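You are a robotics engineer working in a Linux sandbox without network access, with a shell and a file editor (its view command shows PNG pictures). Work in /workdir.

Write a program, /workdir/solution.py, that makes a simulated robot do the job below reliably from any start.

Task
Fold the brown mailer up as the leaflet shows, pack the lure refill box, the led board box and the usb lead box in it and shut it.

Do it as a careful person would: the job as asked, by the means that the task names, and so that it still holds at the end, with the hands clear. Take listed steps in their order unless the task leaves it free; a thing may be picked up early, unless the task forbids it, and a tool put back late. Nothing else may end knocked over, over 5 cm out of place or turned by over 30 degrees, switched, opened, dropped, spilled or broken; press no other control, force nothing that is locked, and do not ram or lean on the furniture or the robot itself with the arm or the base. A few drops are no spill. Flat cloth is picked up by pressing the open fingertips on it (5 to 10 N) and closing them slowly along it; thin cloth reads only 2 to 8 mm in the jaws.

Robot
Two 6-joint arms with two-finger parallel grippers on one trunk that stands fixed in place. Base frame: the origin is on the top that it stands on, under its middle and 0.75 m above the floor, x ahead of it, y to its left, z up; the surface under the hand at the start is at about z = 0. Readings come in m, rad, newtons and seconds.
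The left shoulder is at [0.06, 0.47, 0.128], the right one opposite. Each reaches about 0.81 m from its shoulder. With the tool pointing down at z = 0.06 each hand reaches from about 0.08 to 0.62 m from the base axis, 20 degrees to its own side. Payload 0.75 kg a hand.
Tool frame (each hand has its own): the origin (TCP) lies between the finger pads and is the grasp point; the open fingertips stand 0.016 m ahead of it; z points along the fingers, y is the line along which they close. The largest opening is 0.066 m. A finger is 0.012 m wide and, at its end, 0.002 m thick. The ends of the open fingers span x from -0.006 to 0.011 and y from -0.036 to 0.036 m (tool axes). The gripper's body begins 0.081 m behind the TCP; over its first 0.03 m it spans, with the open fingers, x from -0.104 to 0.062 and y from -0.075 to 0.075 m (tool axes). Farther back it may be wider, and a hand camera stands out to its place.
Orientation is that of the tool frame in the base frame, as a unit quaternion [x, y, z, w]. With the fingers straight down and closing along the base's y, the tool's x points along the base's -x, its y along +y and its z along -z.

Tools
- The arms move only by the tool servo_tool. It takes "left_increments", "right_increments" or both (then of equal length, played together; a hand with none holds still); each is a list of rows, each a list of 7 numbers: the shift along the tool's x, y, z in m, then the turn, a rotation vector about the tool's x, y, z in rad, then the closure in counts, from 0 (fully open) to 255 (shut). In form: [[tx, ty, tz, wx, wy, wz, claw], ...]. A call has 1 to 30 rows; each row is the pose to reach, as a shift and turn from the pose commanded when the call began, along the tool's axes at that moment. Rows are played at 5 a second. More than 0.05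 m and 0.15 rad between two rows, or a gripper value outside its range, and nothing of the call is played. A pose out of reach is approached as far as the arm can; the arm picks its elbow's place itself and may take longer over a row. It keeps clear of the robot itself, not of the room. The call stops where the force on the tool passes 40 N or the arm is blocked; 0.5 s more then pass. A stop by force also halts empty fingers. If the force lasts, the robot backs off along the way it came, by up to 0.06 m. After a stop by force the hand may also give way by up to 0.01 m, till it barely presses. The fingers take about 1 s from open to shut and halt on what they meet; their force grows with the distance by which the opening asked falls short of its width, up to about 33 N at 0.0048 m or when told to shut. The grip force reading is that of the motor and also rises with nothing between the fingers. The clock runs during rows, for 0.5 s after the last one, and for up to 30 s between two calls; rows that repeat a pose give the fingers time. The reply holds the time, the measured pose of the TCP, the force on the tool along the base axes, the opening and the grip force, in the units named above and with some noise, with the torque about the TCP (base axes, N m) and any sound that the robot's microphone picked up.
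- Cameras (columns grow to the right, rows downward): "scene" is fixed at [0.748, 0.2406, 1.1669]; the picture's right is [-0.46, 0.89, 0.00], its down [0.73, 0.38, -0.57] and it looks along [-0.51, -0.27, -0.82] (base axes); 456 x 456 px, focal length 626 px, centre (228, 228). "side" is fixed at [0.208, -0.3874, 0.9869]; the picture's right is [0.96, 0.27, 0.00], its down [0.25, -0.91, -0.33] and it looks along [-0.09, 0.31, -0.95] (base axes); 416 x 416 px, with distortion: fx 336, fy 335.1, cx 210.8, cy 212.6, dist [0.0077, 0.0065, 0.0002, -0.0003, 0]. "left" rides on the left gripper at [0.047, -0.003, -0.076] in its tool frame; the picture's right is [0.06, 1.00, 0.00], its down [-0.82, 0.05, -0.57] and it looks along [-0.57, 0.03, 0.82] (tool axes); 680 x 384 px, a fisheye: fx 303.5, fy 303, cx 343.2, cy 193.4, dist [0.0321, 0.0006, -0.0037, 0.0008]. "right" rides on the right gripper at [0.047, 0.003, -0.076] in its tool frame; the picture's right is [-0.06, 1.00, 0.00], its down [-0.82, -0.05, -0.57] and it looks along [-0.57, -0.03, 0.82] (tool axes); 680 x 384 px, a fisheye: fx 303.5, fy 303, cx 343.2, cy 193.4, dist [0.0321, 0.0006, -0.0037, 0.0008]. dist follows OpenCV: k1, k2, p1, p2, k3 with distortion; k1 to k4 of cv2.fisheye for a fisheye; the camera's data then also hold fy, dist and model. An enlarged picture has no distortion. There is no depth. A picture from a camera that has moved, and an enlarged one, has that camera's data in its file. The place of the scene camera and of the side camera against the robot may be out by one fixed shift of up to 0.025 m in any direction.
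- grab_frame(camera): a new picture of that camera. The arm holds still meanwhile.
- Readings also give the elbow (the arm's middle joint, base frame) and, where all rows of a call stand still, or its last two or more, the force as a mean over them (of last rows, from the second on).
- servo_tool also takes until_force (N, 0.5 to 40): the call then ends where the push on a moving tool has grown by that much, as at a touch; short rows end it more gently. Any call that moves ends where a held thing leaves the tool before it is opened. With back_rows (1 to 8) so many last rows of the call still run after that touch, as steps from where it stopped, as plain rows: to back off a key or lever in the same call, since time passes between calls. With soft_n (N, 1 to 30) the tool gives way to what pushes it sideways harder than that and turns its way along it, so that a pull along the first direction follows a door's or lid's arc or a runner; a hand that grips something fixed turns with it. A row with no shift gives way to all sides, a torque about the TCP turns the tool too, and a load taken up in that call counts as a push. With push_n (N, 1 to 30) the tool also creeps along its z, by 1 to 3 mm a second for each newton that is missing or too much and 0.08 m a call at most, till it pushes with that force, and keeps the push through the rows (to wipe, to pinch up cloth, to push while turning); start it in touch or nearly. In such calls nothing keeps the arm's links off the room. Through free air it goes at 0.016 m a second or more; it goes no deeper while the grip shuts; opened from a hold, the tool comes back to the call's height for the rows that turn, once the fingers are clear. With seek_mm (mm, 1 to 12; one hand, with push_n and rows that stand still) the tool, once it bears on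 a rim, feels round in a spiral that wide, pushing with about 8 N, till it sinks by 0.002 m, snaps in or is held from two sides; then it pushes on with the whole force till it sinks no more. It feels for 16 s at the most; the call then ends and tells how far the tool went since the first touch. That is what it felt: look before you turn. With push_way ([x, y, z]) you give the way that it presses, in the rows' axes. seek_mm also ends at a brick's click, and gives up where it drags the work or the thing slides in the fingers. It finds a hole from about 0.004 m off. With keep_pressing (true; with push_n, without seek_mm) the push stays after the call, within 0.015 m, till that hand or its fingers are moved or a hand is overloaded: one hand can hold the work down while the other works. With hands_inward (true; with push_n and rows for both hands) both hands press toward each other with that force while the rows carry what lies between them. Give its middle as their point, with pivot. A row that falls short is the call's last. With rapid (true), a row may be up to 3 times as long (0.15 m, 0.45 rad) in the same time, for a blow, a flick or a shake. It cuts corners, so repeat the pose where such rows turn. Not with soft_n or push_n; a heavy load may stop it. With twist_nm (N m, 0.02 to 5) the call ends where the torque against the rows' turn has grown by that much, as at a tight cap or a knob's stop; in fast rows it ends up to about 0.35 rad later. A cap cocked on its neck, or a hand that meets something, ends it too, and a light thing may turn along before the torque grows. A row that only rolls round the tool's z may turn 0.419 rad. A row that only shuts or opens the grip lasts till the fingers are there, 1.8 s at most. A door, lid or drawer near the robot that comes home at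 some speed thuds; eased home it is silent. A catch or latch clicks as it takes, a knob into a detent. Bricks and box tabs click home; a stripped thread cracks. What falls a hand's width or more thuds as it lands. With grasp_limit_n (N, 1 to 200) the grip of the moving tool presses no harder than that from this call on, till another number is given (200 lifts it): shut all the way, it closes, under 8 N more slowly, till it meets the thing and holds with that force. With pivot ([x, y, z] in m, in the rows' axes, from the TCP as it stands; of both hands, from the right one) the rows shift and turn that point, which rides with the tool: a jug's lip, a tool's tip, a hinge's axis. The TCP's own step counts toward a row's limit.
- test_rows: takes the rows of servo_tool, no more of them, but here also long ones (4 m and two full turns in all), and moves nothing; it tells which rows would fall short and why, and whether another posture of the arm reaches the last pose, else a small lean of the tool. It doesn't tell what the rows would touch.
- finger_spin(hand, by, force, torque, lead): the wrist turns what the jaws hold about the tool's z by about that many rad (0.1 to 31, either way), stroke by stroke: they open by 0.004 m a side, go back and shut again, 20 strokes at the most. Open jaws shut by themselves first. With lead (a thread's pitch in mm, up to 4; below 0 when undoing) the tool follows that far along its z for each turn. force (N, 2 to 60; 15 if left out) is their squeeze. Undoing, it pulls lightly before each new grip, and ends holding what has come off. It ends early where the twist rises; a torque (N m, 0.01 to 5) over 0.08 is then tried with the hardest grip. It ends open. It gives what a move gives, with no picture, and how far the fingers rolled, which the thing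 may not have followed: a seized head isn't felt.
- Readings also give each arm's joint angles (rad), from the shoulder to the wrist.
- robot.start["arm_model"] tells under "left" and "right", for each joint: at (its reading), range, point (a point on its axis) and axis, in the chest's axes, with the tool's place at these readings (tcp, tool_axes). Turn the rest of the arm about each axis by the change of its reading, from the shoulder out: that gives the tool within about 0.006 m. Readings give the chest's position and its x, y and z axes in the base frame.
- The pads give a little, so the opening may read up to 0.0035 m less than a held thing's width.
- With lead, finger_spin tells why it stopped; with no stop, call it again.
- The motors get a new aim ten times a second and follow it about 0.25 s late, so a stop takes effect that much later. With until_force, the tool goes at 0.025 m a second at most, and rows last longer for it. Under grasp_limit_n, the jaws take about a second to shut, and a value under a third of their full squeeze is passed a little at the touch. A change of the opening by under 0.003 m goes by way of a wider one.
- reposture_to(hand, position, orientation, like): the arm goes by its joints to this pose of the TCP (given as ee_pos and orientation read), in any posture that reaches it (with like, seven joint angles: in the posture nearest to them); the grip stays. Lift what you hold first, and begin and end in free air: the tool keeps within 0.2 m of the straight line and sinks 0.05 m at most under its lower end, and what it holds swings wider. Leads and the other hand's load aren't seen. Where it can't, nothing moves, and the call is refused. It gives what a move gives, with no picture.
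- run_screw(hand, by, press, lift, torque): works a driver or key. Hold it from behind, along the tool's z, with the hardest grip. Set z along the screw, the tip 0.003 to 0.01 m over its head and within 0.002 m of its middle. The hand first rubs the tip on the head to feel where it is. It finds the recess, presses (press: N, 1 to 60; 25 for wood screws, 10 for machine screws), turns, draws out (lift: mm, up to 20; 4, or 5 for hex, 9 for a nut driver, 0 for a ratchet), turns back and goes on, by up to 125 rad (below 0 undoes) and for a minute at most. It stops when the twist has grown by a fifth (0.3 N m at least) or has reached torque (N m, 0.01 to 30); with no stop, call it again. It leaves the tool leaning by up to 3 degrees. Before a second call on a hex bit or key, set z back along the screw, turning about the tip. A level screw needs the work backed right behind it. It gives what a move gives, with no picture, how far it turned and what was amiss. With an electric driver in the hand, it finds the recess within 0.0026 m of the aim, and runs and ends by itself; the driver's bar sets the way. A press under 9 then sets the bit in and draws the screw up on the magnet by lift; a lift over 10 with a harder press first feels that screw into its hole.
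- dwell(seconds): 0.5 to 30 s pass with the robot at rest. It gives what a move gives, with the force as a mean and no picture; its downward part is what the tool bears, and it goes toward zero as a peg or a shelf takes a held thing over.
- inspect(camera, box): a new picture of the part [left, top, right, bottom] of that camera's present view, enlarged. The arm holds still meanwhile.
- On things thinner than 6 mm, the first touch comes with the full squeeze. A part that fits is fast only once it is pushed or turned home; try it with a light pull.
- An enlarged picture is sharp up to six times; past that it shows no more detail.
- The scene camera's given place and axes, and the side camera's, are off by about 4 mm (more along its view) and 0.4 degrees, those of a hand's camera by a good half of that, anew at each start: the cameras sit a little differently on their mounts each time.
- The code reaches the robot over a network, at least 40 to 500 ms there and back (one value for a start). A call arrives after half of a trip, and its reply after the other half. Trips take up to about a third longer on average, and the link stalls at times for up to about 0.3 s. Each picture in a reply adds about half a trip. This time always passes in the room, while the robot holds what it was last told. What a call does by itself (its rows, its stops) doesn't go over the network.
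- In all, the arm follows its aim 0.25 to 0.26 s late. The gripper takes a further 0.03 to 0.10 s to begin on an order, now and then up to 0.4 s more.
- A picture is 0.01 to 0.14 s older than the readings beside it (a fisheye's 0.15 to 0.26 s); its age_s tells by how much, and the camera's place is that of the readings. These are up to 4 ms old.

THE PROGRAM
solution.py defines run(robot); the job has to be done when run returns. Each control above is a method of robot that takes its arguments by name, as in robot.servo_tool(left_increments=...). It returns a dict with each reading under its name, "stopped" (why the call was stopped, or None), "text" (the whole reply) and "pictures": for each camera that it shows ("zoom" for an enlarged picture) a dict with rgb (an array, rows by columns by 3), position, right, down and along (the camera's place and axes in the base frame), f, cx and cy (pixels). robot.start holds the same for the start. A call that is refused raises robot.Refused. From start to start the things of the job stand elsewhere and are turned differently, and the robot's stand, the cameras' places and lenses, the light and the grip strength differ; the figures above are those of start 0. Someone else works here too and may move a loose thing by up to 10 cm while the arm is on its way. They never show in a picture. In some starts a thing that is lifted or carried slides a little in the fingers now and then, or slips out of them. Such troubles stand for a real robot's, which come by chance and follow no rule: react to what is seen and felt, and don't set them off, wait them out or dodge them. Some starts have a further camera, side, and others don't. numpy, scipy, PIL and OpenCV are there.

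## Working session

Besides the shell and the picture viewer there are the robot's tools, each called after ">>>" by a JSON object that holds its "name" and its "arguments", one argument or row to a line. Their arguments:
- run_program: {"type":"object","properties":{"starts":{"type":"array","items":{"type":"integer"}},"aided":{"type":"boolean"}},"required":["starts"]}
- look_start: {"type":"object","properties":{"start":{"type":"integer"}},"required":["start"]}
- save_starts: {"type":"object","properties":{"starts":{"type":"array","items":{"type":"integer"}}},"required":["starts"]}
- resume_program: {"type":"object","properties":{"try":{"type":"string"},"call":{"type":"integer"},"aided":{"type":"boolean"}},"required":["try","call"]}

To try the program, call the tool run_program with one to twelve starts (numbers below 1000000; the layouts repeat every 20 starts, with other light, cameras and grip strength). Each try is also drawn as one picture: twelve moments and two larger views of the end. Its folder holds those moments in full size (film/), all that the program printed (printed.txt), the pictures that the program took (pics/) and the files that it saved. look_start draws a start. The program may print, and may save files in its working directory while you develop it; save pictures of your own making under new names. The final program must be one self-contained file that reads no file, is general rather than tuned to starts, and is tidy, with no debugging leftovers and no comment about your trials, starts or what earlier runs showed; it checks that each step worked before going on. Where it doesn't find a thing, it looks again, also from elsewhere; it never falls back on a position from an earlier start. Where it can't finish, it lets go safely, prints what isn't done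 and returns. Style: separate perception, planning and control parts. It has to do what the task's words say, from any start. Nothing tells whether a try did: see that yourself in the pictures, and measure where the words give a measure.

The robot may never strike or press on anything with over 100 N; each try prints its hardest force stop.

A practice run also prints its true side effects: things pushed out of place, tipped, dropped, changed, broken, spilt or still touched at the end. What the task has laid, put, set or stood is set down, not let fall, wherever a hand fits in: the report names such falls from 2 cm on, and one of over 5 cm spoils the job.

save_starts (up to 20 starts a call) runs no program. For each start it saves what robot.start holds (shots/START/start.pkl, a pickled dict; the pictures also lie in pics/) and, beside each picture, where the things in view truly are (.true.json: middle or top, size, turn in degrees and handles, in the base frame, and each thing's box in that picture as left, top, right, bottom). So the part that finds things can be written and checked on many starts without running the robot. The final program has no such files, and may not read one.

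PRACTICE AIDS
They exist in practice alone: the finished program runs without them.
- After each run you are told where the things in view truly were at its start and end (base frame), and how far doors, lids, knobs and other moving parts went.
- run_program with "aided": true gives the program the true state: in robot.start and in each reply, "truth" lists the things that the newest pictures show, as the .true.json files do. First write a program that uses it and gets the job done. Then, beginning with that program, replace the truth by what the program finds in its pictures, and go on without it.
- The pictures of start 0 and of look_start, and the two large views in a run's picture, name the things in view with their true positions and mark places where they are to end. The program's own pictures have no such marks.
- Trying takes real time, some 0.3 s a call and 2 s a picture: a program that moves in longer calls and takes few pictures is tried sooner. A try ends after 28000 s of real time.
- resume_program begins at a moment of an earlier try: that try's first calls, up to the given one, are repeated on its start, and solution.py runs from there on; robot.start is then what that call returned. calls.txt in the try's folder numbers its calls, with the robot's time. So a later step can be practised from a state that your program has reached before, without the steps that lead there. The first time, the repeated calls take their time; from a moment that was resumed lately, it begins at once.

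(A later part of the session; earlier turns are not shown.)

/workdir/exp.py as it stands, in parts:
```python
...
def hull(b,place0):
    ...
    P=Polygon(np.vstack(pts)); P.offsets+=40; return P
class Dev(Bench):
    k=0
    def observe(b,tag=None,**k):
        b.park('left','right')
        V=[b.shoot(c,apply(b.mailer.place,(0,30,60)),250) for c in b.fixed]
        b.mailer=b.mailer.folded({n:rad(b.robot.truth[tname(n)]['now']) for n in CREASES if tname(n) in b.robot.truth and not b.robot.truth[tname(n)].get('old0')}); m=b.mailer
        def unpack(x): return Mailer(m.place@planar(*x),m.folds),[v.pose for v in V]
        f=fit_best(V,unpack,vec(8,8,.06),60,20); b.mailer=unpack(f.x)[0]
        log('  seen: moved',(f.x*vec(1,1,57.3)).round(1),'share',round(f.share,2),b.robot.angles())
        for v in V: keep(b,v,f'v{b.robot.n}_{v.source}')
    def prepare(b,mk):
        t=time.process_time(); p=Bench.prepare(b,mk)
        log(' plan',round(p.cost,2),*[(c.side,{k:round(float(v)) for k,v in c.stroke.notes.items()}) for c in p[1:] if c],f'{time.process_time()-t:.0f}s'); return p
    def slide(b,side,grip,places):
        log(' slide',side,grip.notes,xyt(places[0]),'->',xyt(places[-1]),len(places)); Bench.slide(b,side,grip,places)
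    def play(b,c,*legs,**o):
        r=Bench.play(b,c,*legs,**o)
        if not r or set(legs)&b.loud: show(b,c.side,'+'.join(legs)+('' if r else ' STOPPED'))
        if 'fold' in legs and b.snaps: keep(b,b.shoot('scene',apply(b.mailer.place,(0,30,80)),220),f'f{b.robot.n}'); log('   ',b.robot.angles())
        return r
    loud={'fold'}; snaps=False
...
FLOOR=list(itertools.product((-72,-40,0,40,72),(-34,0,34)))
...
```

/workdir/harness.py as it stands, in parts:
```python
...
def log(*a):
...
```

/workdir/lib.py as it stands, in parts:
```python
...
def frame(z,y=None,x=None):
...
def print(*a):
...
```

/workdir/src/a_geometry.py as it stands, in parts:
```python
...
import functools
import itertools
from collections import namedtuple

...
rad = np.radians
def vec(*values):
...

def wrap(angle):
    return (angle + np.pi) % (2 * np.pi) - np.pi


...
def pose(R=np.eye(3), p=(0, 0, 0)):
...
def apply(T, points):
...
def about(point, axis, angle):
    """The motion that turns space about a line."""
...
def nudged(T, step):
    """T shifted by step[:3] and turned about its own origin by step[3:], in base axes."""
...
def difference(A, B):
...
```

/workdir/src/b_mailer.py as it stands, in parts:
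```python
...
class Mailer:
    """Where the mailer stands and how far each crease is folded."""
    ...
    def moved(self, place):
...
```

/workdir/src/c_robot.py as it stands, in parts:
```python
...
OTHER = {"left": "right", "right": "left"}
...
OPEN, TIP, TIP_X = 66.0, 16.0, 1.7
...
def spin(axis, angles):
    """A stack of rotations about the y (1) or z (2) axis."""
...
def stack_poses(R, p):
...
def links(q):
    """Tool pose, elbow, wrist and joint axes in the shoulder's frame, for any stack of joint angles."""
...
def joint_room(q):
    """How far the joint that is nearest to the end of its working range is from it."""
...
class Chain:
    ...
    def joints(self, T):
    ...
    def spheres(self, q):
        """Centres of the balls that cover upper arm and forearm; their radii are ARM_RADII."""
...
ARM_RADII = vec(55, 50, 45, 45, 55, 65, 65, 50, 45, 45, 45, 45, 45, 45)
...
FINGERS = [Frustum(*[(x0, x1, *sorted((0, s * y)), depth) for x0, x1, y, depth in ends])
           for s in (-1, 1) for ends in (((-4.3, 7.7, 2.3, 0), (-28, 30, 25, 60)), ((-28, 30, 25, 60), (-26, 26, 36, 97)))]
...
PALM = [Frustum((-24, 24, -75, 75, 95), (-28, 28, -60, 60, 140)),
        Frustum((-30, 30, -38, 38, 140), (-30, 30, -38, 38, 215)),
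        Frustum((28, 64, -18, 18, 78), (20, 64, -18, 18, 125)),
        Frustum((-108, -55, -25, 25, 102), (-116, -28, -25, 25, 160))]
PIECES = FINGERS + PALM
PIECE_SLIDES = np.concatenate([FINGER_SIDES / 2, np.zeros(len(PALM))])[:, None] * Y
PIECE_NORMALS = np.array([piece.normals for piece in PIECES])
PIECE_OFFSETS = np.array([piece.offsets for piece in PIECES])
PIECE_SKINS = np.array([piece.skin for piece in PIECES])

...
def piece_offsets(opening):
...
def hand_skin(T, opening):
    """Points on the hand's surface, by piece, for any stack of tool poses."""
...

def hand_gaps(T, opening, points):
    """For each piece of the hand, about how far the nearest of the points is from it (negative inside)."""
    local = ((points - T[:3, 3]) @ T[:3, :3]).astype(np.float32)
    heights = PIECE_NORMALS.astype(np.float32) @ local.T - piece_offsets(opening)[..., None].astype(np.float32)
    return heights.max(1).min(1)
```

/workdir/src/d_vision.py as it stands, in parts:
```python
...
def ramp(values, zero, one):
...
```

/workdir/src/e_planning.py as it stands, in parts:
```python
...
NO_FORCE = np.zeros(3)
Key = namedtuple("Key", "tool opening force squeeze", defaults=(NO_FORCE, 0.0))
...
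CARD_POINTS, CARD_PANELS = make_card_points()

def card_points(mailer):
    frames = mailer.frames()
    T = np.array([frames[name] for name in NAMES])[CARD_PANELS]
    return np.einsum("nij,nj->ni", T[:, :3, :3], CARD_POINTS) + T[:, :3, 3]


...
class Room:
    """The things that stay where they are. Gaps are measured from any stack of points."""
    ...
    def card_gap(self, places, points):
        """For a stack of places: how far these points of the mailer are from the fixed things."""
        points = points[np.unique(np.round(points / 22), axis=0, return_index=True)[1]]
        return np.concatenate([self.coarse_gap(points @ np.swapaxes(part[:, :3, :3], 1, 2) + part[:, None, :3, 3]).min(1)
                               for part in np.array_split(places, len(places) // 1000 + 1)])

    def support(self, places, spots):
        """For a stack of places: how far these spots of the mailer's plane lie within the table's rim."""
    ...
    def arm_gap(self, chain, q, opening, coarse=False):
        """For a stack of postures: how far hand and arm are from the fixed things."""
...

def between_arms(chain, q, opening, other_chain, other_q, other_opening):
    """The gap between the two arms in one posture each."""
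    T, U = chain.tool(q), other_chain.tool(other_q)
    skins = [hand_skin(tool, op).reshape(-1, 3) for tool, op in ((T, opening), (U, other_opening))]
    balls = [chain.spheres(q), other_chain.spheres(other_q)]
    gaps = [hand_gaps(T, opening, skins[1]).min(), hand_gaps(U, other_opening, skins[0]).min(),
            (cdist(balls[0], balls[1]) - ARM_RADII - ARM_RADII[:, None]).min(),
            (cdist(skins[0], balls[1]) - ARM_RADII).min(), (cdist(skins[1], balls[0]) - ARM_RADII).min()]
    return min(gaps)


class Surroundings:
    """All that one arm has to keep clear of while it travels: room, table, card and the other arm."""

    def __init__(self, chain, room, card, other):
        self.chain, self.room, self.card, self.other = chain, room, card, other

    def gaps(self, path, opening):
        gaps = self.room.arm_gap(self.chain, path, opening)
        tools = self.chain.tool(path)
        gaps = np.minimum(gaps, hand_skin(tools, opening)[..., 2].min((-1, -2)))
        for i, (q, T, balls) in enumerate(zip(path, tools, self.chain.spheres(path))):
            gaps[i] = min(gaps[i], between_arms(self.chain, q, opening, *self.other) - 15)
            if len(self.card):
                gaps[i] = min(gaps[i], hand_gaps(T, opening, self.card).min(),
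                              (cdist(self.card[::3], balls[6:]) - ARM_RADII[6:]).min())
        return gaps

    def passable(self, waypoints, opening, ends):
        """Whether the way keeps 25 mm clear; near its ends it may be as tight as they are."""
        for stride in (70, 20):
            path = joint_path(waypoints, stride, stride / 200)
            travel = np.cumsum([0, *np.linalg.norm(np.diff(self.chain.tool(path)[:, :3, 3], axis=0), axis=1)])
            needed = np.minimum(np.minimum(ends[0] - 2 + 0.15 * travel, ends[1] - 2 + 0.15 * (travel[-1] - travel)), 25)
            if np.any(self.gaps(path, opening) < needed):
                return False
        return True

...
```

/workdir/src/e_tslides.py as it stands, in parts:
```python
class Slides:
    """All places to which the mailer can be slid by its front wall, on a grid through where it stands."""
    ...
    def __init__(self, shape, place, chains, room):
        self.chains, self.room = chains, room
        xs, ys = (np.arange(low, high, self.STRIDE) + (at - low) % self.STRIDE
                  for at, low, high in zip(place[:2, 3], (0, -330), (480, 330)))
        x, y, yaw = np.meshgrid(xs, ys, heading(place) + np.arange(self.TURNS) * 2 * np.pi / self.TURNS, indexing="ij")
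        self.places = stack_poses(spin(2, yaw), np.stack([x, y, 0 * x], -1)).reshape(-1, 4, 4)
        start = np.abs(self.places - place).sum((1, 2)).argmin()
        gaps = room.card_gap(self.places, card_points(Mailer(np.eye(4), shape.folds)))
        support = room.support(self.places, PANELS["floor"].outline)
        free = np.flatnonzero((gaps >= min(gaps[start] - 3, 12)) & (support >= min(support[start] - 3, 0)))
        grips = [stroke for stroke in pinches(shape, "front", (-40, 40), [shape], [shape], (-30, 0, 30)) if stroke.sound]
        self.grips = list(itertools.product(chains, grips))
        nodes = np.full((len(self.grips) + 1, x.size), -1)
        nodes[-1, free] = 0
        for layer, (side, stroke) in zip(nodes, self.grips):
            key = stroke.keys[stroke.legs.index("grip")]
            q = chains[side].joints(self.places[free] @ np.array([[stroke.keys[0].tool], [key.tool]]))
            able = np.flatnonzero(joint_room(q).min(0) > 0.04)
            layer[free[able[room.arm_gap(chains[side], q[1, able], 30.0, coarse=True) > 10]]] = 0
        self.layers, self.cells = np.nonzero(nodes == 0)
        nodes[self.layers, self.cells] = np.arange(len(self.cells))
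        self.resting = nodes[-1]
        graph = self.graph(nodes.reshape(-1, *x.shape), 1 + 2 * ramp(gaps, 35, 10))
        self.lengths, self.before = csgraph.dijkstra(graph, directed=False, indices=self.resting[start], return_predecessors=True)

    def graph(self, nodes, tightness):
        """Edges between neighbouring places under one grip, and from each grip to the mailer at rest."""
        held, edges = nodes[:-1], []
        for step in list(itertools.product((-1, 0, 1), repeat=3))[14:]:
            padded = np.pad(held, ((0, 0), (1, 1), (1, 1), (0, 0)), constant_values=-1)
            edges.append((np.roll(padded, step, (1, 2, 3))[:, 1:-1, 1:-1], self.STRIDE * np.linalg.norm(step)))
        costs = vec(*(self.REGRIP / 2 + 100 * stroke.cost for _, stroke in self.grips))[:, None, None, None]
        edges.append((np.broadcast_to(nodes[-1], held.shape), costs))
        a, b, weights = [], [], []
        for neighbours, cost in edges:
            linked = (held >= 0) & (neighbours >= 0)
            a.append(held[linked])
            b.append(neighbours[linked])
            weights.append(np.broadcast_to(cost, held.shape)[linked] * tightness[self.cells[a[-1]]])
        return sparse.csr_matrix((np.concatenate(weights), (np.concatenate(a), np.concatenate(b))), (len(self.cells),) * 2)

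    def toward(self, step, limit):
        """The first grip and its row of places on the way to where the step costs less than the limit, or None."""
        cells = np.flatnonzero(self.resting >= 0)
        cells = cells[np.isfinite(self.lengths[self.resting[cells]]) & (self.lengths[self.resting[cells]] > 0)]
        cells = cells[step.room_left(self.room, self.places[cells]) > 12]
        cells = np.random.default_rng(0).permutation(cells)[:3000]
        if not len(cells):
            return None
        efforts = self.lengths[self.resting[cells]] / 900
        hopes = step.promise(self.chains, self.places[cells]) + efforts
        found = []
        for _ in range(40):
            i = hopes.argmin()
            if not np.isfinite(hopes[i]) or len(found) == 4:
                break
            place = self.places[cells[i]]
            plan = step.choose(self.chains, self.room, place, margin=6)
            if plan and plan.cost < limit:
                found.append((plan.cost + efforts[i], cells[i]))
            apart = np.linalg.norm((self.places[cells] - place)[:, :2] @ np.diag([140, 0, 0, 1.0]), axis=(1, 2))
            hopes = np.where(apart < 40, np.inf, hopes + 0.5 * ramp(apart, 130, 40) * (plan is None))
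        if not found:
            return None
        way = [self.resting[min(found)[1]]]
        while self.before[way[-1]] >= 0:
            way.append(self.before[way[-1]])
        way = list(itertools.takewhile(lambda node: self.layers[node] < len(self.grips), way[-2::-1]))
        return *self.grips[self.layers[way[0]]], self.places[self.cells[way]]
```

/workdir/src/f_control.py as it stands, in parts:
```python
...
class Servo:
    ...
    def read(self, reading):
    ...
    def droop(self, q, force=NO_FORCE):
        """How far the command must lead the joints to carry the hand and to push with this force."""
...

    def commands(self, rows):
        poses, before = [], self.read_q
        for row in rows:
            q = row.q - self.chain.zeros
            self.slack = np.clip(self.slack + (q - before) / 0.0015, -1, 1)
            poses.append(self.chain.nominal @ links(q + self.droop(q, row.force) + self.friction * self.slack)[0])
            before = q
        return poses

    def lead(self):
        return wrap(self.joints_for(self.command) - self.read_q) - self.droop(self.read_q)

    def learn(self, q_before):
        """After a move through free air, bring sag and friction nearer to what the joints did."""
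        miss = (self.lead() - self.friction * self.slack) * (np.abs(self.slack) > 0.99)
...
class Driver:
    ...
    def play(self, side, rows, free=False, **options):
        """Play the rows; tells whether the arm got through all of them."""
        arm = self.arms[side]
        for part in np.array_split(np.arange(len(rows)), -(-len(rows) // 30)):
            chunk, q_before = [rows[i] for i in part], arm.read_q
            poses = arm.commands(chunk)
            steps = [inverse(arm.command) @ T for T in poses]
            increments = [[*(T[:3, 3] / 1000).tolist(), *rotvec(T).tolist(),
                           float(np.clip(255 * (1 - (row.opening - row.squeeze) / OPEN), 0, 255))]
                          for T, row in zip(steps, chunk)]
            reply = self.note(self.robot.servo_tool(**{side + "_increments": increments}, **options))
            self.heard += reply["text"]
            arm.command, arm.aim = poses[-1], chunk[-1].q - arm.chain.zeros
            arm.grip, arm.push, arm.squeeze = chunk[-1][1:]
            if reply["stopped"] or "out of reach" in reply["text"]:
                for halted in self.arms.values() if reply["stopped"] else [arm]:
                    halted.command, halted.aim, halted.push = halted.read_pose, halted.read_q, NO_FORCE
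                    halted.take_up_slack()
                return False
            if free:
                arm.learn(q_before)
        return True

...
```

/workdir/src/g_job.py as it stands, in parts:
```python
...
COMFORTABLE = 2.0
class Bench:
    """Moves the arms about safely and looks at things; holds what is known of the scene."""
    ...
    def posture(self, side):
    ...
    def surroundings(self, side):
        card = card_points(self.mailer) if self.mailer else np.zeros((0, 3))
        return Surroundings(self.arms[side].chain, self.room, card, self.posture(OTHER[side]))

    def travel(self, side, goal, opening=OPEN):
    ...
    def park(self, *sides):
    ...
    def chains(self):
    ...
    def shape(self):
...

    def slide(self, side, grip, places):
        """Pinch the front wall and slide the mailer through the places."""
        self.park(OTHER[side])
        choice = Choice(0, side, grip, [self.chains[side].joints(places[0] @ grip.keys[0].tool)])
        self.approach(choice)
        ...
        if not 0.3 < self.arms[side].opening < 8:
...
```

View /workdir/my/g.png

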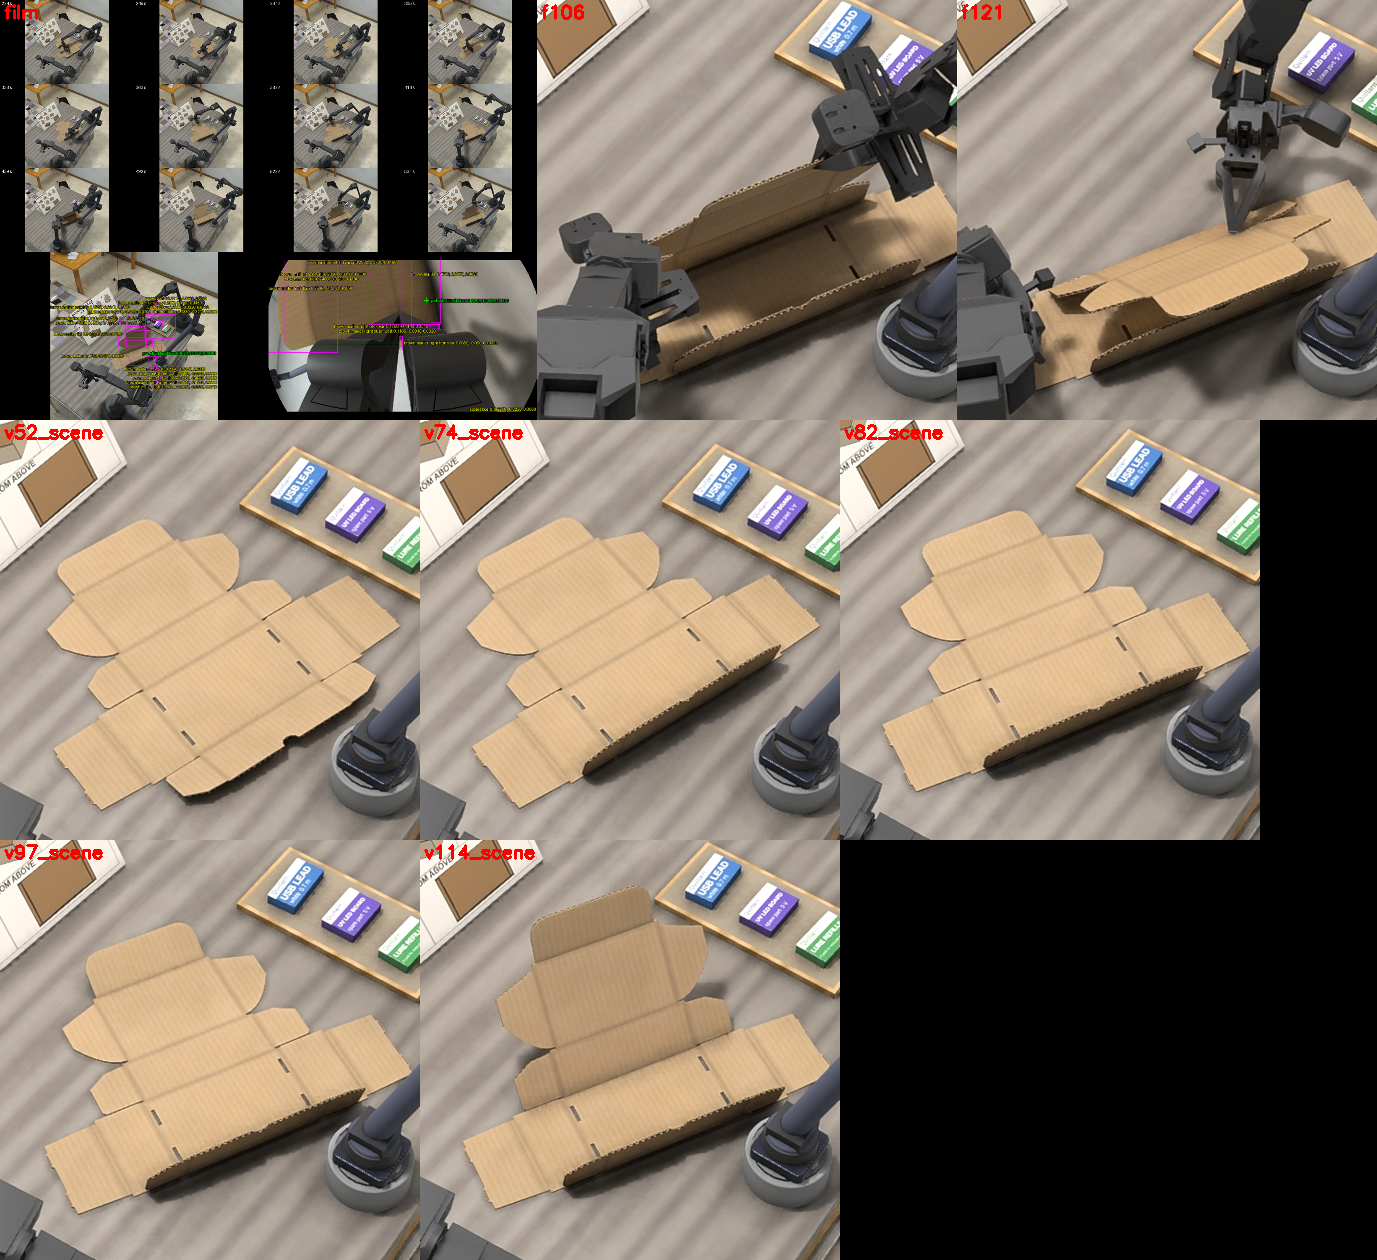

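```bash
cd /workdir
cp -r src /tmp/src_old
cat > src/e_strokes.py <<'E'


# ---- Strokes: what a hand does to the mailer, laid out in the mailer's own frame ----

class Shape:
    """The mailer folded in some way, in its own frame."""

    def __init__(self, folds):
        self.folds = folds
        self.frames = Mailer(np.eye(4), folds).frames()

    def degrees(self, name):
        return np.degrees(self.folds[name])

    def but(self, changes):
        """The same with some creases at other angles, given in degrees."""
        return Shape({**self.folds, **{name: rad(angle) for name, angle in changes.items()}})

    def toward(self, changes, count):
        """The shapes on the way from this one to those changes."""
        return [self.but({name: (1 - share) * self.degrees(name) + share * angle for name, angle in changes.items()})
                for share in np.linspace(0, 1, count)]

    def at(self, name, reach, along, depth=0.0):
        """Points given from a panel's hinge: toward its end, along the hinge, and off its middle plane (inward)."""
        panel = PANELS[name]
        return apply(self.frames[name], panel.hinge + scaled(reach, panel.outward) + scaled(along, panel.axis) + scaled(depth, Z))

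    def way(self, name, direction):
        return self.frames[name][:3, :3] @ direction

    @functools.cached_property
    def cloud(self):
        """Points on the card and their panels; of what lies flat only a few, sunk out of the fingertips' way."""
        points = card_points(self.frames)
        raised = points[:, 2] > 6
        return (np.vstack([points[raised], points[~raised][::40] - 9 * Z]),
                np.append(CARD_PANELS[raised], CARD_PANELS[~raised][::40]))

    def behind(self, name, R, reach, along, opening=0.0, finger=0, gap=0.0):
        """Where a fingertip is when the finger just touches the panel's outer face there, with its end or flank."""
        normal, spot = self.way(name, Z), self.at(name, reach, along, -CARD / 2)
        rim = apply(self.frames[name], EDGES.point[EDGES.panel == NAMES.index(name)] - CARD / 2 * Z)
        local = ((rim - spot[..., None, :]) @ R + finger_end(opening, finger)[..., None, :]).astype(np.float32)
        depth = tip_extent(R, normal)
        for normals, offsets in list(zip(PIECE_NORMALS, piece_offsets(opening)))[:len(FINGERS):2]:
            slope = (normal @ R @ normals.T).astype(np.float32).T[..., None] + 1e-9
            passes = (offsets.astype(np.float32)[:, None, None] - np.moveaxis(local @ normals.T.astype(np.float32), -1, 0)) / slope
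            enters, leaves = np.where(slope < 0, passes, -np.inf).max(0), np.where(slope > 0, passes, np.inf).min(0)
            depth = np.maximum(depth, np.where(enters < leaves, leaves, 0).max(-1))
        return spot - scaled(depth + gap, normal)


Phase = namedtuple("Phase", "leg shape opening force squeeze touching")


class Strokes:
    """Many ways to do one thing: the phases are common to all, the tool's poses differ."""

    MARGINS = vec(*[2] * len(FINGERS), *[8] * len(PALM))

    def __init__(self, touches, ways, costs):
        self.touches, self.ways, self.costs = [NAMES.index(name) for name in touches], ways, costs
        self.phases, self.poses, self.verdicts = [], [], {}

    def add(self, leg, shape, R, point, opening, finger=0, force=NO_FORCE, squeeze=0.0, touching=True):
        """A phase with the end of one finger's pad (finger -1 or 1, 0 for between both) at the point."""
        self.poses.append(stack_poses(R, point - (R @ finger_end(opening, finger)[..., None])[..., 0]))
        self.phases.append(Phase(leg, shape, opening, force, squeeze, touching))

    @functools.cached_property
    def tools(self):
        return np.stack(self.poses, 1)

    @functools.cached_property
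    def openings(self):
        return vec(*(phase.opening for phase in self.phases))

    @functools.cached_property
    def above_table(self):
        lows = np.min([hand_lows(tools, phase.opening) for tools, phase in zip(self.poses, self.phases)], 0)
        return (lows[:, :len(FINGERS)].min(1) > -1.5) & (lows[:, len(FINGERS):].min(1) > 8)

    def clears(self, index, cloud=None):
        """Whether the hand keeps off all card but what its fingers are to touch."""
        for tool, phase in list(zip(self.tools[index], self.phases))[::-1]:
            points, panels = cloud or phase.shape.cloud
            gaps = hand_distances(tool, phase.opening, points)
            if phase.touching:
                gaps[:len(FINGERS), np.isin(panels, self.touches, kind="table")] = np.inf
            if (gaps.min(1) < self.MARGINS).any():
                return False
        return True

    def sound(self, index):
        if index not in self.verdicts:
            self.verdicts[index] = self.above_table[index] and self.clears(index)
        return self.verdicts[index]

    def swept(self, count=None):
        """The card in all shapes that it takes during the first so many phases."""
        clouds = [shape.cloud for shape in {id(phase.shape): phase.shape for phase in self.phases[:count]}.values()]
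        points, panels = (np.concatenate(part) for part in zip(*clouds))
        kept = np.unique(np.round(points / 7) @ vec(1, 1e3, 1e6), return_index=True)[1]
        return points[kept], panels[kept]

    def keys(self, index, place, *legs):
        return [Key(place @ tool, phase.opening, place[:3, :3] @ phase.force, phase.squeeze)
                for tool, phase in zip(self.tools[index], self.phases) if phase.leg in legs]


def combinations(**options):
    """All combinations of the options, as a record array."""
    return np.rec.fromarrays([grid.ravel() for grid in np.meshgrid(*options.values())], names=list(options))


def finger_end(opening, finger):
    return vec(TIP_X, 0, TIP) + scaled(finger * opening / 2, Y)


def leaning(outward, out, aside, flip):
    """Tools that close along `outward` and lean that way by `out` and along the crease by `aside` degrees."""
    out, aside = rad(out), rad(aside)
    up = scaled(np.cos(aside), np.cos(out) * Z + np.sin(out) * outward) + scaled(np.sin(aside), np.cross(outward, Z))
    closing = scaled(flip, np.cos(out) * outward - np.sin(out) * Z)
    return np.stack([np.cross(up, closing), closing, -up], -1)


def pointing(azimuth, lean, roll):
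    """Tools whose hand leans toward the azimuth; all in degrees."""
    return spin(2, rad(azimuth)) @ spin(1, rad(lean)) @ spin(2, rad(roll)) @ np.diag([-1.0, 1, -1])


def tip_extent(R, direction):
    """How far the shut fingers' end stands out from its middle in a direction."""
    return np.abs(direction @ R) @ vec(6, 2.3, 0)


def settled(degrees):
    """About where a crease comes to rest after being folded so far."""
    return max(0.62 * degrees - 8, 0)


def scissors(shape, name, places, lean, shut=False):
    """One fingertip stands on a flat panel's crease while the other grips its end; then the hand rolls over.

    A panel that already stands steeply slides up the finger as the jaws shut, till it is pinched.
    """
    panel, start, press = PANELS[name], shape.degrees(name), -14 * Z
    seat = max(panel.length * np.cos(rad(start)) - 59, -3.0)
    leads, leans = np.linspace(start, 90 if shut else start, 4), np.linspace(0, lean, 4)
    after = shape.but({name: settled(leads[-1] + lean)})

    def span(lead):
        return max(panel.length * (np.cos(rad(lead)) - 0.15 * np.sin(rad(lead))) - seat, 2)

    ways = combinations(along=places, aside=(-32, -16, 0, 16, 32), flip=(-1, 1))
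    strokes = Strokes([name, panel.parent], ways, np.abs(ways.aside) / 40)
    R, inner = leaning(panel.outward, 2.3 if start < 8 else 0, ways.aside, ways.flip), -ways.flip
    anvil = panel.hinge + scaled(ways.along, panel.axis) + seat * panel.outward + scaled(CARD / 2 + 6 * np.abs(np.sin(rad(ways.aside))), Z)
    wide = min(span(start) + 22, 65)
    strokes.add("near", shape, R, anvil + (14 + panel.length * np.sin(rad(start))) * Z, wide, inner)
    strokes.add("near", shape, R, anvil + 4 * Z, wide, inner)
    strokes.add("set", shape, R, anvil, wide, inner, press)
    strokes.add("grip", shape, R, anvil, span(start), inner, press, 9)
    for lead, angle in list(zip(leads, leans))[1:]:
        roll, turned = about(panel.hinge, panel.axis, rad(angle)), shape.but({name: lead + angle})
        point = apply(roll, anvil) if seat > 0 else anvil
        strokes.add("fold", turned, roll[:3, :3] @ R, point, span(lead), inner, press, 9)
    strokes.add("open", turned, roll[:3, :3] @ R, point, min(span(leads[-1]) + 14, OPEN), inner, press)
    wide = min(span(after.degrees(name)) + 22, OPEN)
    strokes.add("leave", after, R, anvil + 3 * Z, wide, inner)
    strokes.add("leave", after, R, anvil + (14 + panel.length * np.sin(after.folds[name])) * Z, wide, inner)
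    return strokes


def pinches(shape, name, places, way, back, asides=range(-45, 46, 15), pull=0.0):
    """Pinch a panel's end and lead it through a row of shapes, and then through those in which it springs back."""
    panel = PANELS[name]
    reach, wide = panel.length - 20, 26.0
    ways = combinations(along=places, aside=asides, flip=(-1, 1))
    strokes = Strokes([name], ways, np.abs(ways.aside) / 60)
    held = leaning(panel.outward, 90, ways.aside, ways.flip)
    R, spot = way[0].way(name, held), shape.at(name, reach, ways.along)
    strokes.add("near", shape, R, spot - scaled(18 + 26 / np.cos(rad(ways.aside)), R[..., 2]), wide, touching=False)
    strokes.add("near", shape, R, spot, wide)
    for leg, shapes in (("grip", way[:1]), ("fold", way[1:]), ("back", back)):
        for led in shapes:
            R, spot = led.way(name, held), led.at(name, reach, ways.along)
            strokes.add(leg, led, R, spot, CARD, force=pull * (leg == "fold") * led.way(panel.parent, panel.outward), squeeze=9)
    strokes.add("open", led, R, spot, wide + 10)
    strokes.add("leave", led, R, spot - 45 * R[..., 2], wide + 10)
    return strokes


def pushes(shape, crease, angle, name, reaches, places):
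    """Fold a crease to an angle by pushing on the named panel from behind with the shut fingers."""
    start, hinge = shape.degrees(crease), shape.way(crease, PANELS[crease].axis)
    way, after = shape.toward({crease: angle}, 7), shape.but({crease: max(settled(angle), start)})
    ways = combinations(azimuth=range(0, 360, 24), lean=(12, 28, 44, 58, 72), roll=range(0, 360, 90),
                        follow=(0, 0.4, 0.8), reach=reaches, along=places)

    def turned(pushed):
        follow = Rotation.from_rotvec(scaled(ways.follow * rad(pushed.degrees(crease) - start), hinge)).as_matrix()
        return follow @ pointing(ways.azimuth, ways.lean, ways.roll)

    fingers = [turned(pushed)[..., 2] for pushed in way]
    facing = np.array([z @ pushed.way(name, Z) for z, pushed in zip(fingers, way)])
    apt = (facing.min(0) > -0.12) & (np.max(fingers, 0)[:, 2] < -0.2)
    ways, facing = ways[apt], facing[:, apt]
    strokes = Strokes([name], ways, ways.lean / 200 + ways.follow / 4 + 0.5 * ramp(facing[[0, -1]], 0.45, -0.1).sum(0))

    def add(leg, pushed, gap=0.0, back=0.0):
        R = turned(pushed)
        strokes.add(leg, pushed, R, pushed.behind(name, R, ways.reach, ways.along, gap=gap) - back * R[..., 2], 0, touching=not gap)

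    add("near", shape, 9, 35)
    add("near", shape, 9)
    for pushed in way[1:]:
        add("fold", pushed)
    for pushed in way[-2::-1]:
        if pushed.folds[crease] > after.folds[crease]:
            add("back", pushed)
    add("back", after, 12)
    add("leave", after, 14, 35)
    return strokes


def rolls(shape, s):
    """Raise a side wall and roll its inner wall in: one finger pushes the inner wall round, the other backs the outer."""
    outer, top, inner = ("outer", s), ("top", s), ("inner", s)
    start, bent = shape.degrees(outer), shape.degrees(top) + shape.degrees(inner)
    ways = combinations(along=(-20, 0, 20), aside=(-36, -24, -12, 0, 12, 24, 36), flip=(-1, 1))
    strokes = Strokes([outer, top, inner], ways, np.abs(ways.aside) / 50 + np.abs(ways.along) / 100)

    def add(leg, raised, rolled, lean, reach, opening=None, gap=0.0, back=0.0):
        share = np.interp(rolled, (bent, 180), (shape.degrees(top) / max(bent, 1), 0.5))
        now = shape.but({outer: raised, top: share * rolled, inner: (1 - share) * rolled})
        R = leaning(s * X, lean, ways.aside, ways.flip)
        tip = now.behind(inner, R, reach, ways.along, gap=gap)
        if opening is None:
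            opening = min((OUTER_X + 2.5 - s * tip[:, 0].mean()) / np.cos(rad(lean)), OPEN)
        strokes.add(leg, now, R, tip - back * R[..., 2], opening, -ways.flip, touching=not gap)
        return now, R

    add("near", start, bent, 54, 38, 0, gap=9, back=30)
    add("near", start, bent, 54, 38, 0, gap=9)
    for raised, opening in zip(np.linspace(start, 90, 5)[1:], (0, 10, 35, 60)):
        add("fold", raised, bent + 4, 52, 38, opening)
    for rolled, lean in zip(np.linspace(max(bent + 20, 70), max(bent + 30, 125), 3), (36, 26, 16)):
        add("fold", 90, rolled, lean, 40)
    add("finish", 90, 145, 6, 42)
    done, R = add("finish", 90, 165, 0, 44)
    middle = (done.at(outer, 20, ways.along) + done.but({top: 90, inner: 90}).at(inner, 43, ways.along)) / 2
    done = done.but({top: 90, inner: 90})
    strokes.add("finish", done, R, middle, 10, squeeze=10)
    strokes.add("open", done, R, middle, 30)
    strokes.add("leave", done, R, middle + 60 * Z, 30)
    return strokes


def presses(shape, xs, ys, push=16.0):
    """Hold the mailer by pressing the shut fingers on card that lies flat."""
    ways = combinations(x=xs, y=ys, azimuth=range(0, 360, 30), lean=(0, 16, 32, 46), roll=range(0, 360, 45))
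    ways = ways[(ways.lean > 0) | (ways.azimuth == 0)]
    strokes = Strokes([], ways, ways.lean / 80)
    R = pointing(ways.azimuth, ways.lean, ways.roll)
    tip = np.column_stack([ways.x, ways.y, CARD + tip_extent(R, Z)])
    strokes.add("near", shape, R, tip + 12 * Z - 25 * R[..., 2], 0)
    strokes.add("near", shape, R, tip + 5 * Z, 0)
    strokes.add("set", shape, R, tip, 0, force=-push * Z)
    return strokes


# ---- Which arm plays which stroke, and where the mailer has to stand for it ----

class Choice(namedtuple("Choice", "cost side strokes index joints")):
    def keys(self, place, *legs):
        return self.strokes.keys(self.index, place, *legs)


Plan = namedtuple("Plan", "cost work hold")


def comfort(q):
    """The cost of playing each row of postures; infinite where the arm cannot."""
    room = joint_room(q).min(-1)
    smooth = np.abs(np.diff(q, axis=-2)).max((-1, -2), initial=0) < 1.3
    return np.where((room > 0) & smooth, 2 * ramp(room, 0.45, 0) ** 2 + ramp(q[..., 4].min(-1), 0.8, 0.2), np.inf)


class Step:
    """The strokes that would do one step, and the holds of which the other hand has to take one."""

    def __init__(self, strokes, holds=None):
        self.strokes, self.holds = strokes, holds
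        self.held = sum(phase.leg != "finish" for phase in itertools.takewhile(lambda phase: phase.leg != "finish", strokes.phases))
        self.swept = strokes.swept()
        self.hold_clears = functools.cache(lambda index: holds.above_table[index] and holds.clears(index, self.swept))

    @staticmethod
    def playable(strokes, chain, place):
        indices = np.flatnonzero(strokes.above_table)
        q = chain.joints(place @ strokes.tools[indices])
        costs = comfort(q) + strokes.costs[indices]
        for i in np.argsort(costs)[:np.isfinite(costs).sum()]:
            yield Choice(costs[i], chain.side, strokes, indices[i], q[i])

    def room_left(self, room, places):
        """How far the moving card stays from the fixed things, and the fingertips from the table's rim."""
        tips = self.strokes.tools[0] @ vec(0, 0, TIP, 1)
        spots = np.vstack([PANELS["floor"].outline, tips[tips[:, 2] < 12, :2]])
        return np.minimum(room.card_gap(places, self.swept[0]), room.support(places, spots) + 20)

    def choose(self, chains, room, place, margin=0):
        """The best stroke and arm for it with the mailer at this place, and a hold that keeps out of its way."""
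        def free(choice):
            return room.arm_gap(chains[choice.side], choice.joints, choice.strokes.openings, coarse=True).min() > 10 + margin

        if self.room_left(room, place[None])[0] < 3:
            return None
        options = heapq.merge(*(self.playable(self.strokes, chain, place) for chain in chains.values()), key=lambda c: c.cost)
        grips, best = {}, None
        for work in itertools.islice((c for c in options if self.strokes.sound(c.index) and free(c)), 10):
            if self.holds is None:
                return Plan(work.cost, work, None)
            if best and work.cost > best.work.cost + 0.3:
                break
            other = OTHER[work.side]
            if other not in grips:
                grips[other] = (c for c in self.playable(self.holds, chains[other], place) if self.hold_clears(c.index) and free(c))
            grips[other], holds = itertools.tee(grips[other])
            body = Body(chains[work.side], work.joints[:self.held], self.strokes.openings[:self.held])
            for hold in itertools.islice(holds, 120):
                if best and work.cost + hold.cost > best.cost:
                    break
                if body.gaps(Body(chains[other], hold.joints[-1:], self.holds.openings[-1:])).min() > 30 + margin:
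                    best = Plan(work.cost + hold.cost, work, hold)
        return best

    def promise(self, chains, places):
        """For many places at once, about what the step would cost there if only the arms' reach counted."""
        def least(strokes, good, phases):
            if strokes is None:
                return dict.fromkeys(chains, 0)
            order = np.random.default_rng(0).permutation(np.flatnonzero(strokes.above_table))
            picked = list(itertools.islice(filter(good, order), 30))
            tools = strokes.tools[picked][:, phases]
            return {side: np.concatenate([
                (comfort(chain.joints(part[:, None, None] @ tools)[..., None, :]).max(-1) + strokes.costs[picked]).min(-1, initial=np.inf)
                for part in np.array_split(places, len(places) // 200 + 1)]) for side, chain in chains.items()}

        last = max(i for i, phase in enumerate(self.strokes.phases) if phase.leg in ("fold", "finish", "set"))
        works, holds = least(self.strokes, self.strokes.sound, [1, (1 + last) // 2, last]), least(self.holds, self.hold_clears, [-1])
        return np.minimum(*(works[side] + holds[OTHER[side]] for side in chains))
E
python3 - <<'E'
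def sub(p,a,b,n=1):
    s=open(p).read(); assert a in s,(p,a); open(p,'w').write(s.replace(a,b) if n==0 else s.replace(a,b,n))
def between(p,a,b,new):
    s=open(p).read(); i=s.index(a); j=s.index(b,i) if b else len(s); open(p,'w').write(s[:i]+new+s[j:])
sub('src/a_geometry.py','import itertools\n','import heapq\nimport itertools\n')
sub('src/a_geometry.py','def wrap(angle):','''def scaled(factors, vectors):
    return np.asarray(factors)[..., None] * vectors


def wrap(angle):''')
between('src/c_robot.py','def hand_gaps(',None,'''def hand_lows(T, opening):
    """The height of the lowest corner of each piece of the hand, for a row of tool poses."""
    return ((PIECE_CORNERS + opening * PIECE_SLIDES[:, None]) @ T[:, 2, :3].T).min(1).T + T[:, 2, 3:]


def hand_distances(T, opening, points):
    """For each piece of the hand and each point, about how far they are apart (negative inside)."""
    normals = PIECE_NORMALS @ T[:3, :3].T
    offsets = (piece_offsets(opening) + normals @ T[:3, 3]).astype(np.float32)
    heights = normals.reshape(-1, 3).astype(np.float32) @ points.T.astype(np.float32)
    return (heights.reshape(*offsets.shape, -1) - offsets[..., None]).max(1)


class Body:
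    """An arm in a row of postures."""

    def __init__(self, chain, q, openings):
        self.tools, self.balls = chain.tool(q), chain.spheres(q)
        self.openings = np.broadcast_to(openings, len(q))
        self.skins = hand_skin(self.tools, self.openings).reshape(len(q), -1, 3)

    def gaps(self, other):
        """For each posture, the gap to the other arm in its only one."""
        skin, balls = other.skins[0], other.balls[0]
        gaps = np.minimum.reduce([
            (cdist(self.balls.reshape(-1, 3), balls) - ARM_RADII).min(1).reshape(self.balls.shape[:2]) - ARM_RADII,
            cdist(self.balls.reshape(-1, 3), skin[::3]).min(1).reshape(self.balls.shape[:2]) - ARM_RADII]).min(1)
        coarse = self.skins[:, ::3]
        gaps = np.minimum(gaps, (cdist(coarse.reshape(-1, 3), balls) - ARM_RADII).reshape(len(gaps), -1).min(1))
        near = np.linalg.norm((self.tools - other.tools) @ vec(0, 0, -90, 1), axis=1) < 330
        for i in np.flatnonzero(near):
            gaps[i] = min(gaps[i], hand_distances(self.tools[i], self.openings[i], skin).min(),
                          hand_distances(other.tools[0], other.openings[0], self.skins[i]).min())
        return gaps
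''')
sub('src/c_robot.py','PIECE_SKINS =','PIECE_CORNERS = np.array([piece.corners for piece in PIECES])\nPIECE_SKINS =')
p='src/e_planning.py'
sub(p,'''def card_points(mailer):
    frames = mailer.frames()
''','''def card_points(frames):
''')
between(p,'def between_arms(','class Surroundings','')
between(p,'    def gaps(self, path, opening):','    def passable','''    def gaps(self, path, opening):
        body = Body(self.chain, path, opening)
        gaps = np.minimum.reduce([self.room.arm_gap(self.chain, path, opening), body.skins[..., 2].min(1), body.gaps(self.other) - 15])
        for i, (T, balls) in enumerate(zip(body.tools, body.balls) if len(self.card) else ()):
            gaps[i] = min(gaps[i], hand_distances(T, opening, self.card).min(),
                          (cdist(self.card[::5], balls[6:]) - ARM_RADII[6:]).min())
        return gaps

''')
p='src/e_tslides.py'
sub(p,'card_points(Mailer(np.eye(4), shape.folds))','card_points(shape.frames)')
between(p,'        grips = [stroke','        nodes = np.full','''        self.strokes = pinches(shape, "front", (-40, 40), [shape], [], (-30, 0, 30))
        self.grips = list(itertools.product(chains, filter(self.strokes.sound, range(len(self.strokes.ways)))))
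''')
between(p,'        for layer, (side, stroke)','            able =','''        for layer, (side, index) in zip(nodes, self.grips):
            q = chains[side].joints(self.places[free] @ self.strokes.tools[index, [0, 2], None])
''')
sub(p,'100 * stroke.cost for _, stroke in','100 * self.strokes.costs[index] for _, index in')
sub(p,'        return *self.grips[self.layers[way[0]]], self.places[self.cells[way]]','''        (side, index), places = self.grips[self.layers[way[0]]], self.places[self.cells[way]]
        return Choice(0, side, self.strokes, index, self.chains[side].joints(places[0] @ self.strokes.tools[index])), places''')
p='src/f_control.py'
between(p,'    def commands(self, rows):','    def lead(self)','''    def commands(self, rows):
        """The rows with the pose to command for each; rows are repeated where one step would be too long."""
        out, before, last = [], self.read_q, self.command
        for row in rows:
            q = row.q - self.chain.zeros
            self.slack = np.clip(self.slack + (q - before) / 0.0015, -1, 1)
            T = self.chain.nominal @ links(q + self.droop(q, row.force) + self.friction * self.slack)[0]
            step = difference(last, T)
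            count = int(max(np.linalg.norm(step[:3]) / 47, np.linalg.norm(step[3:]) / 0.143)) + 1
            out += [(row, nudged(last, step * (i + 1) / count)) for i in range(count)]
            before, last = q, T
        return out

''')
between(p,'        for part in np.array_split','            steps = [inverse','''        commands = arm.commands(rows)
        for part in np.array_split(np.arange(len(commands)), -(-len(commands) // 30)):
            (chunk, poses), q_before = zip(*(commands[i] for i in part)), arm.read_q
''')
sub(p,'''            if free:
                arm.learn(q_before)
''','''        if free:
            arm.learn(q_before)
''')
p='src/g_job.py'
sub(p,'card_points(self.mailer) if','card_points(self.mailer.frames()) if')
sub(p,'''        return Surroundings(self.arms[side].chain, self.room, card, self.posture(OTHER[side]))''','''        other = self.arms[OTHER[side]]
        return Surroundings(self.arms[side].chain, self.room, card, Body(other.chain, other.q[None], other.opening))''')
between(p,'    def slide(self, side, grip',None,'''    def slide(self, grip, places):
        """Pinch the front wall and slide the mailer through the places."""
        self.park(OTHER[grip.side])
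        self.approach(grip)
        self.play(grip, "grip", hold=3, grasp_limit_n=200)
        if not 0.3 < self.arms[grip.side].opening < 8:
            places = places[:1]
        self.driver.follow(grip.side, [grip.keys(pose(p=Z) @ place, "grip")[0] for place in places], 16)
        self.mailer = self.mailer.moved(places[-1])
        self.play(grip, "open", "leave")

    def approach(self, choice):
        if np.abs(self.arms[choice.side].wanted - choice.joints[0]).max() > 0.01:
            self.travel(choice.side, choice.joints[0], choice.strokes.openings[0])
        self.play(choice, "near", hold=1)

    def play(self, choice, *legs, stride=9.0, **options):
        return self.driver.follow(choice.side, choice.keys(self.mailer.place, *legs), stride, **options)

    def take(self, hold):
        self.approach(hold)
        self.play(hold, "set")

    def let_go(self, hold):
        self.driver.follow(hold.side, hold.keys(self.mailer.place, "near")[::-1])

    def assume_done(self, work):
        self.mailer = Mailer(self.mailer.place, work.strokes.phases[-1].shape.folds)

    def scissor(self, name, places, lean, shut=False, wait=0):
        """One stroke of the scissors; tells whether the panel stayed in the grip."""
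        work = self.prepare(lambda shape: Step(scissors(shape, name, places, lean, shut))).work
        self.park(OTHER[work.side])
        self.approach(work)
        self.play(work, "set", hold=1)
        self.play(work, "grip", hold=3, grasp_limit_n=25 if shut else 12.5)
        self.play(work, "fold", hold=2)
        held = shut or self.arms[work.side].opening > self.arms[work.side].grip - 6
        if wait:
            self.robot.dwell(seconds=wait)
        self.play(work, "open", "leave")
        if held:
            self.assume_done(work)
        return held

    def two_handed(self, make_step, wait=0):
        """Play a stroke while the other hand holds the mailer."""
        _, work, hold = self.prepare(make_step)
        legs = {phase.leg for phase in work.strokes.phases}
        self.park(work.side)
        self.take(hold)
        self.approach(work)
        if "grip" in legs:
            self.play(work, "grip", hold=3, grasp_limit_n=200)
        self.play(work, "fold", hold=2)
        if "finish" in legs:
            self.let_go(hold)
            self.park(hold.side)
            self.play(work, "finish", stride=6, hold=4, grasp_limit_n=200)
        if wait:
            self.robot.dwell(seconds=wait)
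        self.play(work, "back", "open", "leave")
        self.assume_done(work)
        if "finish" not in legs:
            self.let_go(hold)
''')
p='exp.py'
sub(p,"*[(c.side,{k:round(float(v)) for k,v in c.stroke.notes.items()}) for c in p[1:] if c]","*[notes(c) for c in p[1:] if c]")
between(p,'    def slide(','    def play','''    def slide(b,grip,places):
        log(' slide',notes(grip),xyt(places[0]),'->',xyt(places[-1]),len(places)); Bench.slide(b,grip,places)
''')
sub(p,'class Dev(','''def notes(c): w=c.strokes.ways; return c.side[0].upper()+':'+','.join(f'{n[:3]}={w[n][c.index]:g}' for n in w.dtype.names)
class Dev(''')
between(p,'FLOOR=',None,'''def side_holds(S,push=16): return presses(S,(-180,-125,125,180),(-30,30),push)
def lid_lifts(S,top=100):
    t=max(S.degrees('tuck'),44)
    way=[S.but({'back':a,'lid':l,'tuck':k}) for a,l,k in((0,0,t),(15,6,t-5),(35,10,t-20),(55,12,10),(78,13,5),(top,14,0))]
    return Step(pinches(S,'tuck',(-40,0,40),way,[S.but({'back':a,'lid':4,'tuck':k}) for a,k in((80,10),(settled(top),15))],pull=2),side_holds(S,20))
def back_pushes(S,a=140): return Step(pushes(S,'back',a,'lid',(12,40),(-55,55)),side_holds(S))
def ear_pushes(S,n,s,a=155):
    return Step(pushes(S,(n,s),a,(n,s),(36,),[np.dot(PANELS[n,s].axis,Y)*(1 if n[0]=='b' else -1)*y for y in(82,96)]),presses(S,-s*vec(0,60,125),(-25,25),18))
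def side_rolls(S,s): return Step(rolls(S,s),presses(S,-s*vec(30,48,62),(-20,0,20),20))
''')
E
cat > t5.py <<'E'
from exp import *
import exp,harness; exp.log=harness.log=builtins.print
def load(run,n):
    b,_=pickle.load(open(glob.glob(f'/workdir/runs/{run}*/st/{n}.pkl')[0],'rb'))
    if getattr(b.room,'table',None) is None: b.room=Room(b.room.board,b.room.leaflet); b.room.table=hull(b,b.mailer.place)
    return b
def test(b,mk,name='',slide=True):
    t=time.time(); S=b.shape; st=mk(S); t1=time.time()-t
    p=st.choose(b.chains,b.room,b.mailer.place); t2=time.time()-t; N=len(st.strokes.ways)
    print(name,N,'sound %.2f'%np.mean([st.strokes.sound(i) for i in np.random.default_rng(0).permutation(N)[:100]]),'here',p and round(p.cost,2),f'{t1:.1f} {t2:.1f}s')
    if slide and (not p or p.cost>COMFORTABLE):
      for _ in range(3):
        t=time.time(); sl=Slides(S,b.mailer.place,b.chains,b.room); t2=time.time()-t; w=sl.toward(st,p.cost-.4 if p else np.inf)
        if not w: print('  no slide',len(sl.cells)); break
        b.mailer=b.mailer.moved(w[1][-1]); p=st.choose(b.chains,b.room,b.mailer.place)
        print('  slide',notes(w[0]),len(w[1]),xyt(w[1][-1]),p and round(p.cost,2),f'{t2:.1f} {time.time()-t:.1f}s')
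        if p: break
    if p: print('   ',*[notes(c) for c in p[1:] if c])
    b.mailer=Mailer(b.mailer.place,st.strokes.phases[-1].shape.folds)
    return p
E
cat > t6.py <<'E'
from t5 import *
b=load('024',114)
test(b,back_pushes,'back')
for n in('front ear','back ear'):
  for s in(-1,1):
    test(b,lambda S:ear_pushes(S,n,s),n)
for s in (-1,1):
  for k in range(3): test(b,lambda S:Step(scissors(S,('inner',s),(-30,0,30),50)),'inner')
  print(b.shape.degrees(('inner',s)))
  test(b,lambda S:side_rolls(S,s),'roll')
E
timeout 500 python3 t6.py
```

```text
Traceback (most recent call last):
  File "/workdir/t6.py", line 3, in <module>
    test(b,back_pushes,'back')
    ~~~~^^^^^^^^^^^^^^^^^^^^^^
  File "/workdir/t5.py", line 9, in test
    p=st.choose(b.chains,b.room,b.mailer.place); t2=time.time()-t; N=len(st.strokes.ways)
  File "/workdir/src/e_strokes.py", line 334, in choose
    for hold in itertools.islice(holds, 120):
                ~~~~~~~~~~~~~~~~^^^^^^^^^^^^
  File "/workdir/src/e_strokes.py", line 331, in <genexpr>
    grips[other] = (c for c in self.playable(self.holds, chains[other], place) if self.hold_clears(c.index) and free(c))
                                                                                  ~~~~~~~~~~~~~~~~^^^^^^^^^
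  File "/workdir/src/e_strokes.py", line 299, in <lambda>
    self.hold_clears = functools.cache(lambda index: holds.above_table[index] and holds.clears(index, self.swept))
                                                                                  ~~~~~~~~~~~~^^^^^^^^^^^^^^^^^^^
  File "/workdir/src/e_strokes.py", line 90, in clears
    gaps[:len(FINGERS), np.isin(panels, self.touches, kind="table")] = np.inf
                        ~~~~~~~^^^^^^^^^^^^^^^^^^^^^^^^^^^^^^^^^^^^
ValueError: The 'table' method is only supported for boolean or integer arrays. Please select 'sort' or None for kind.
```

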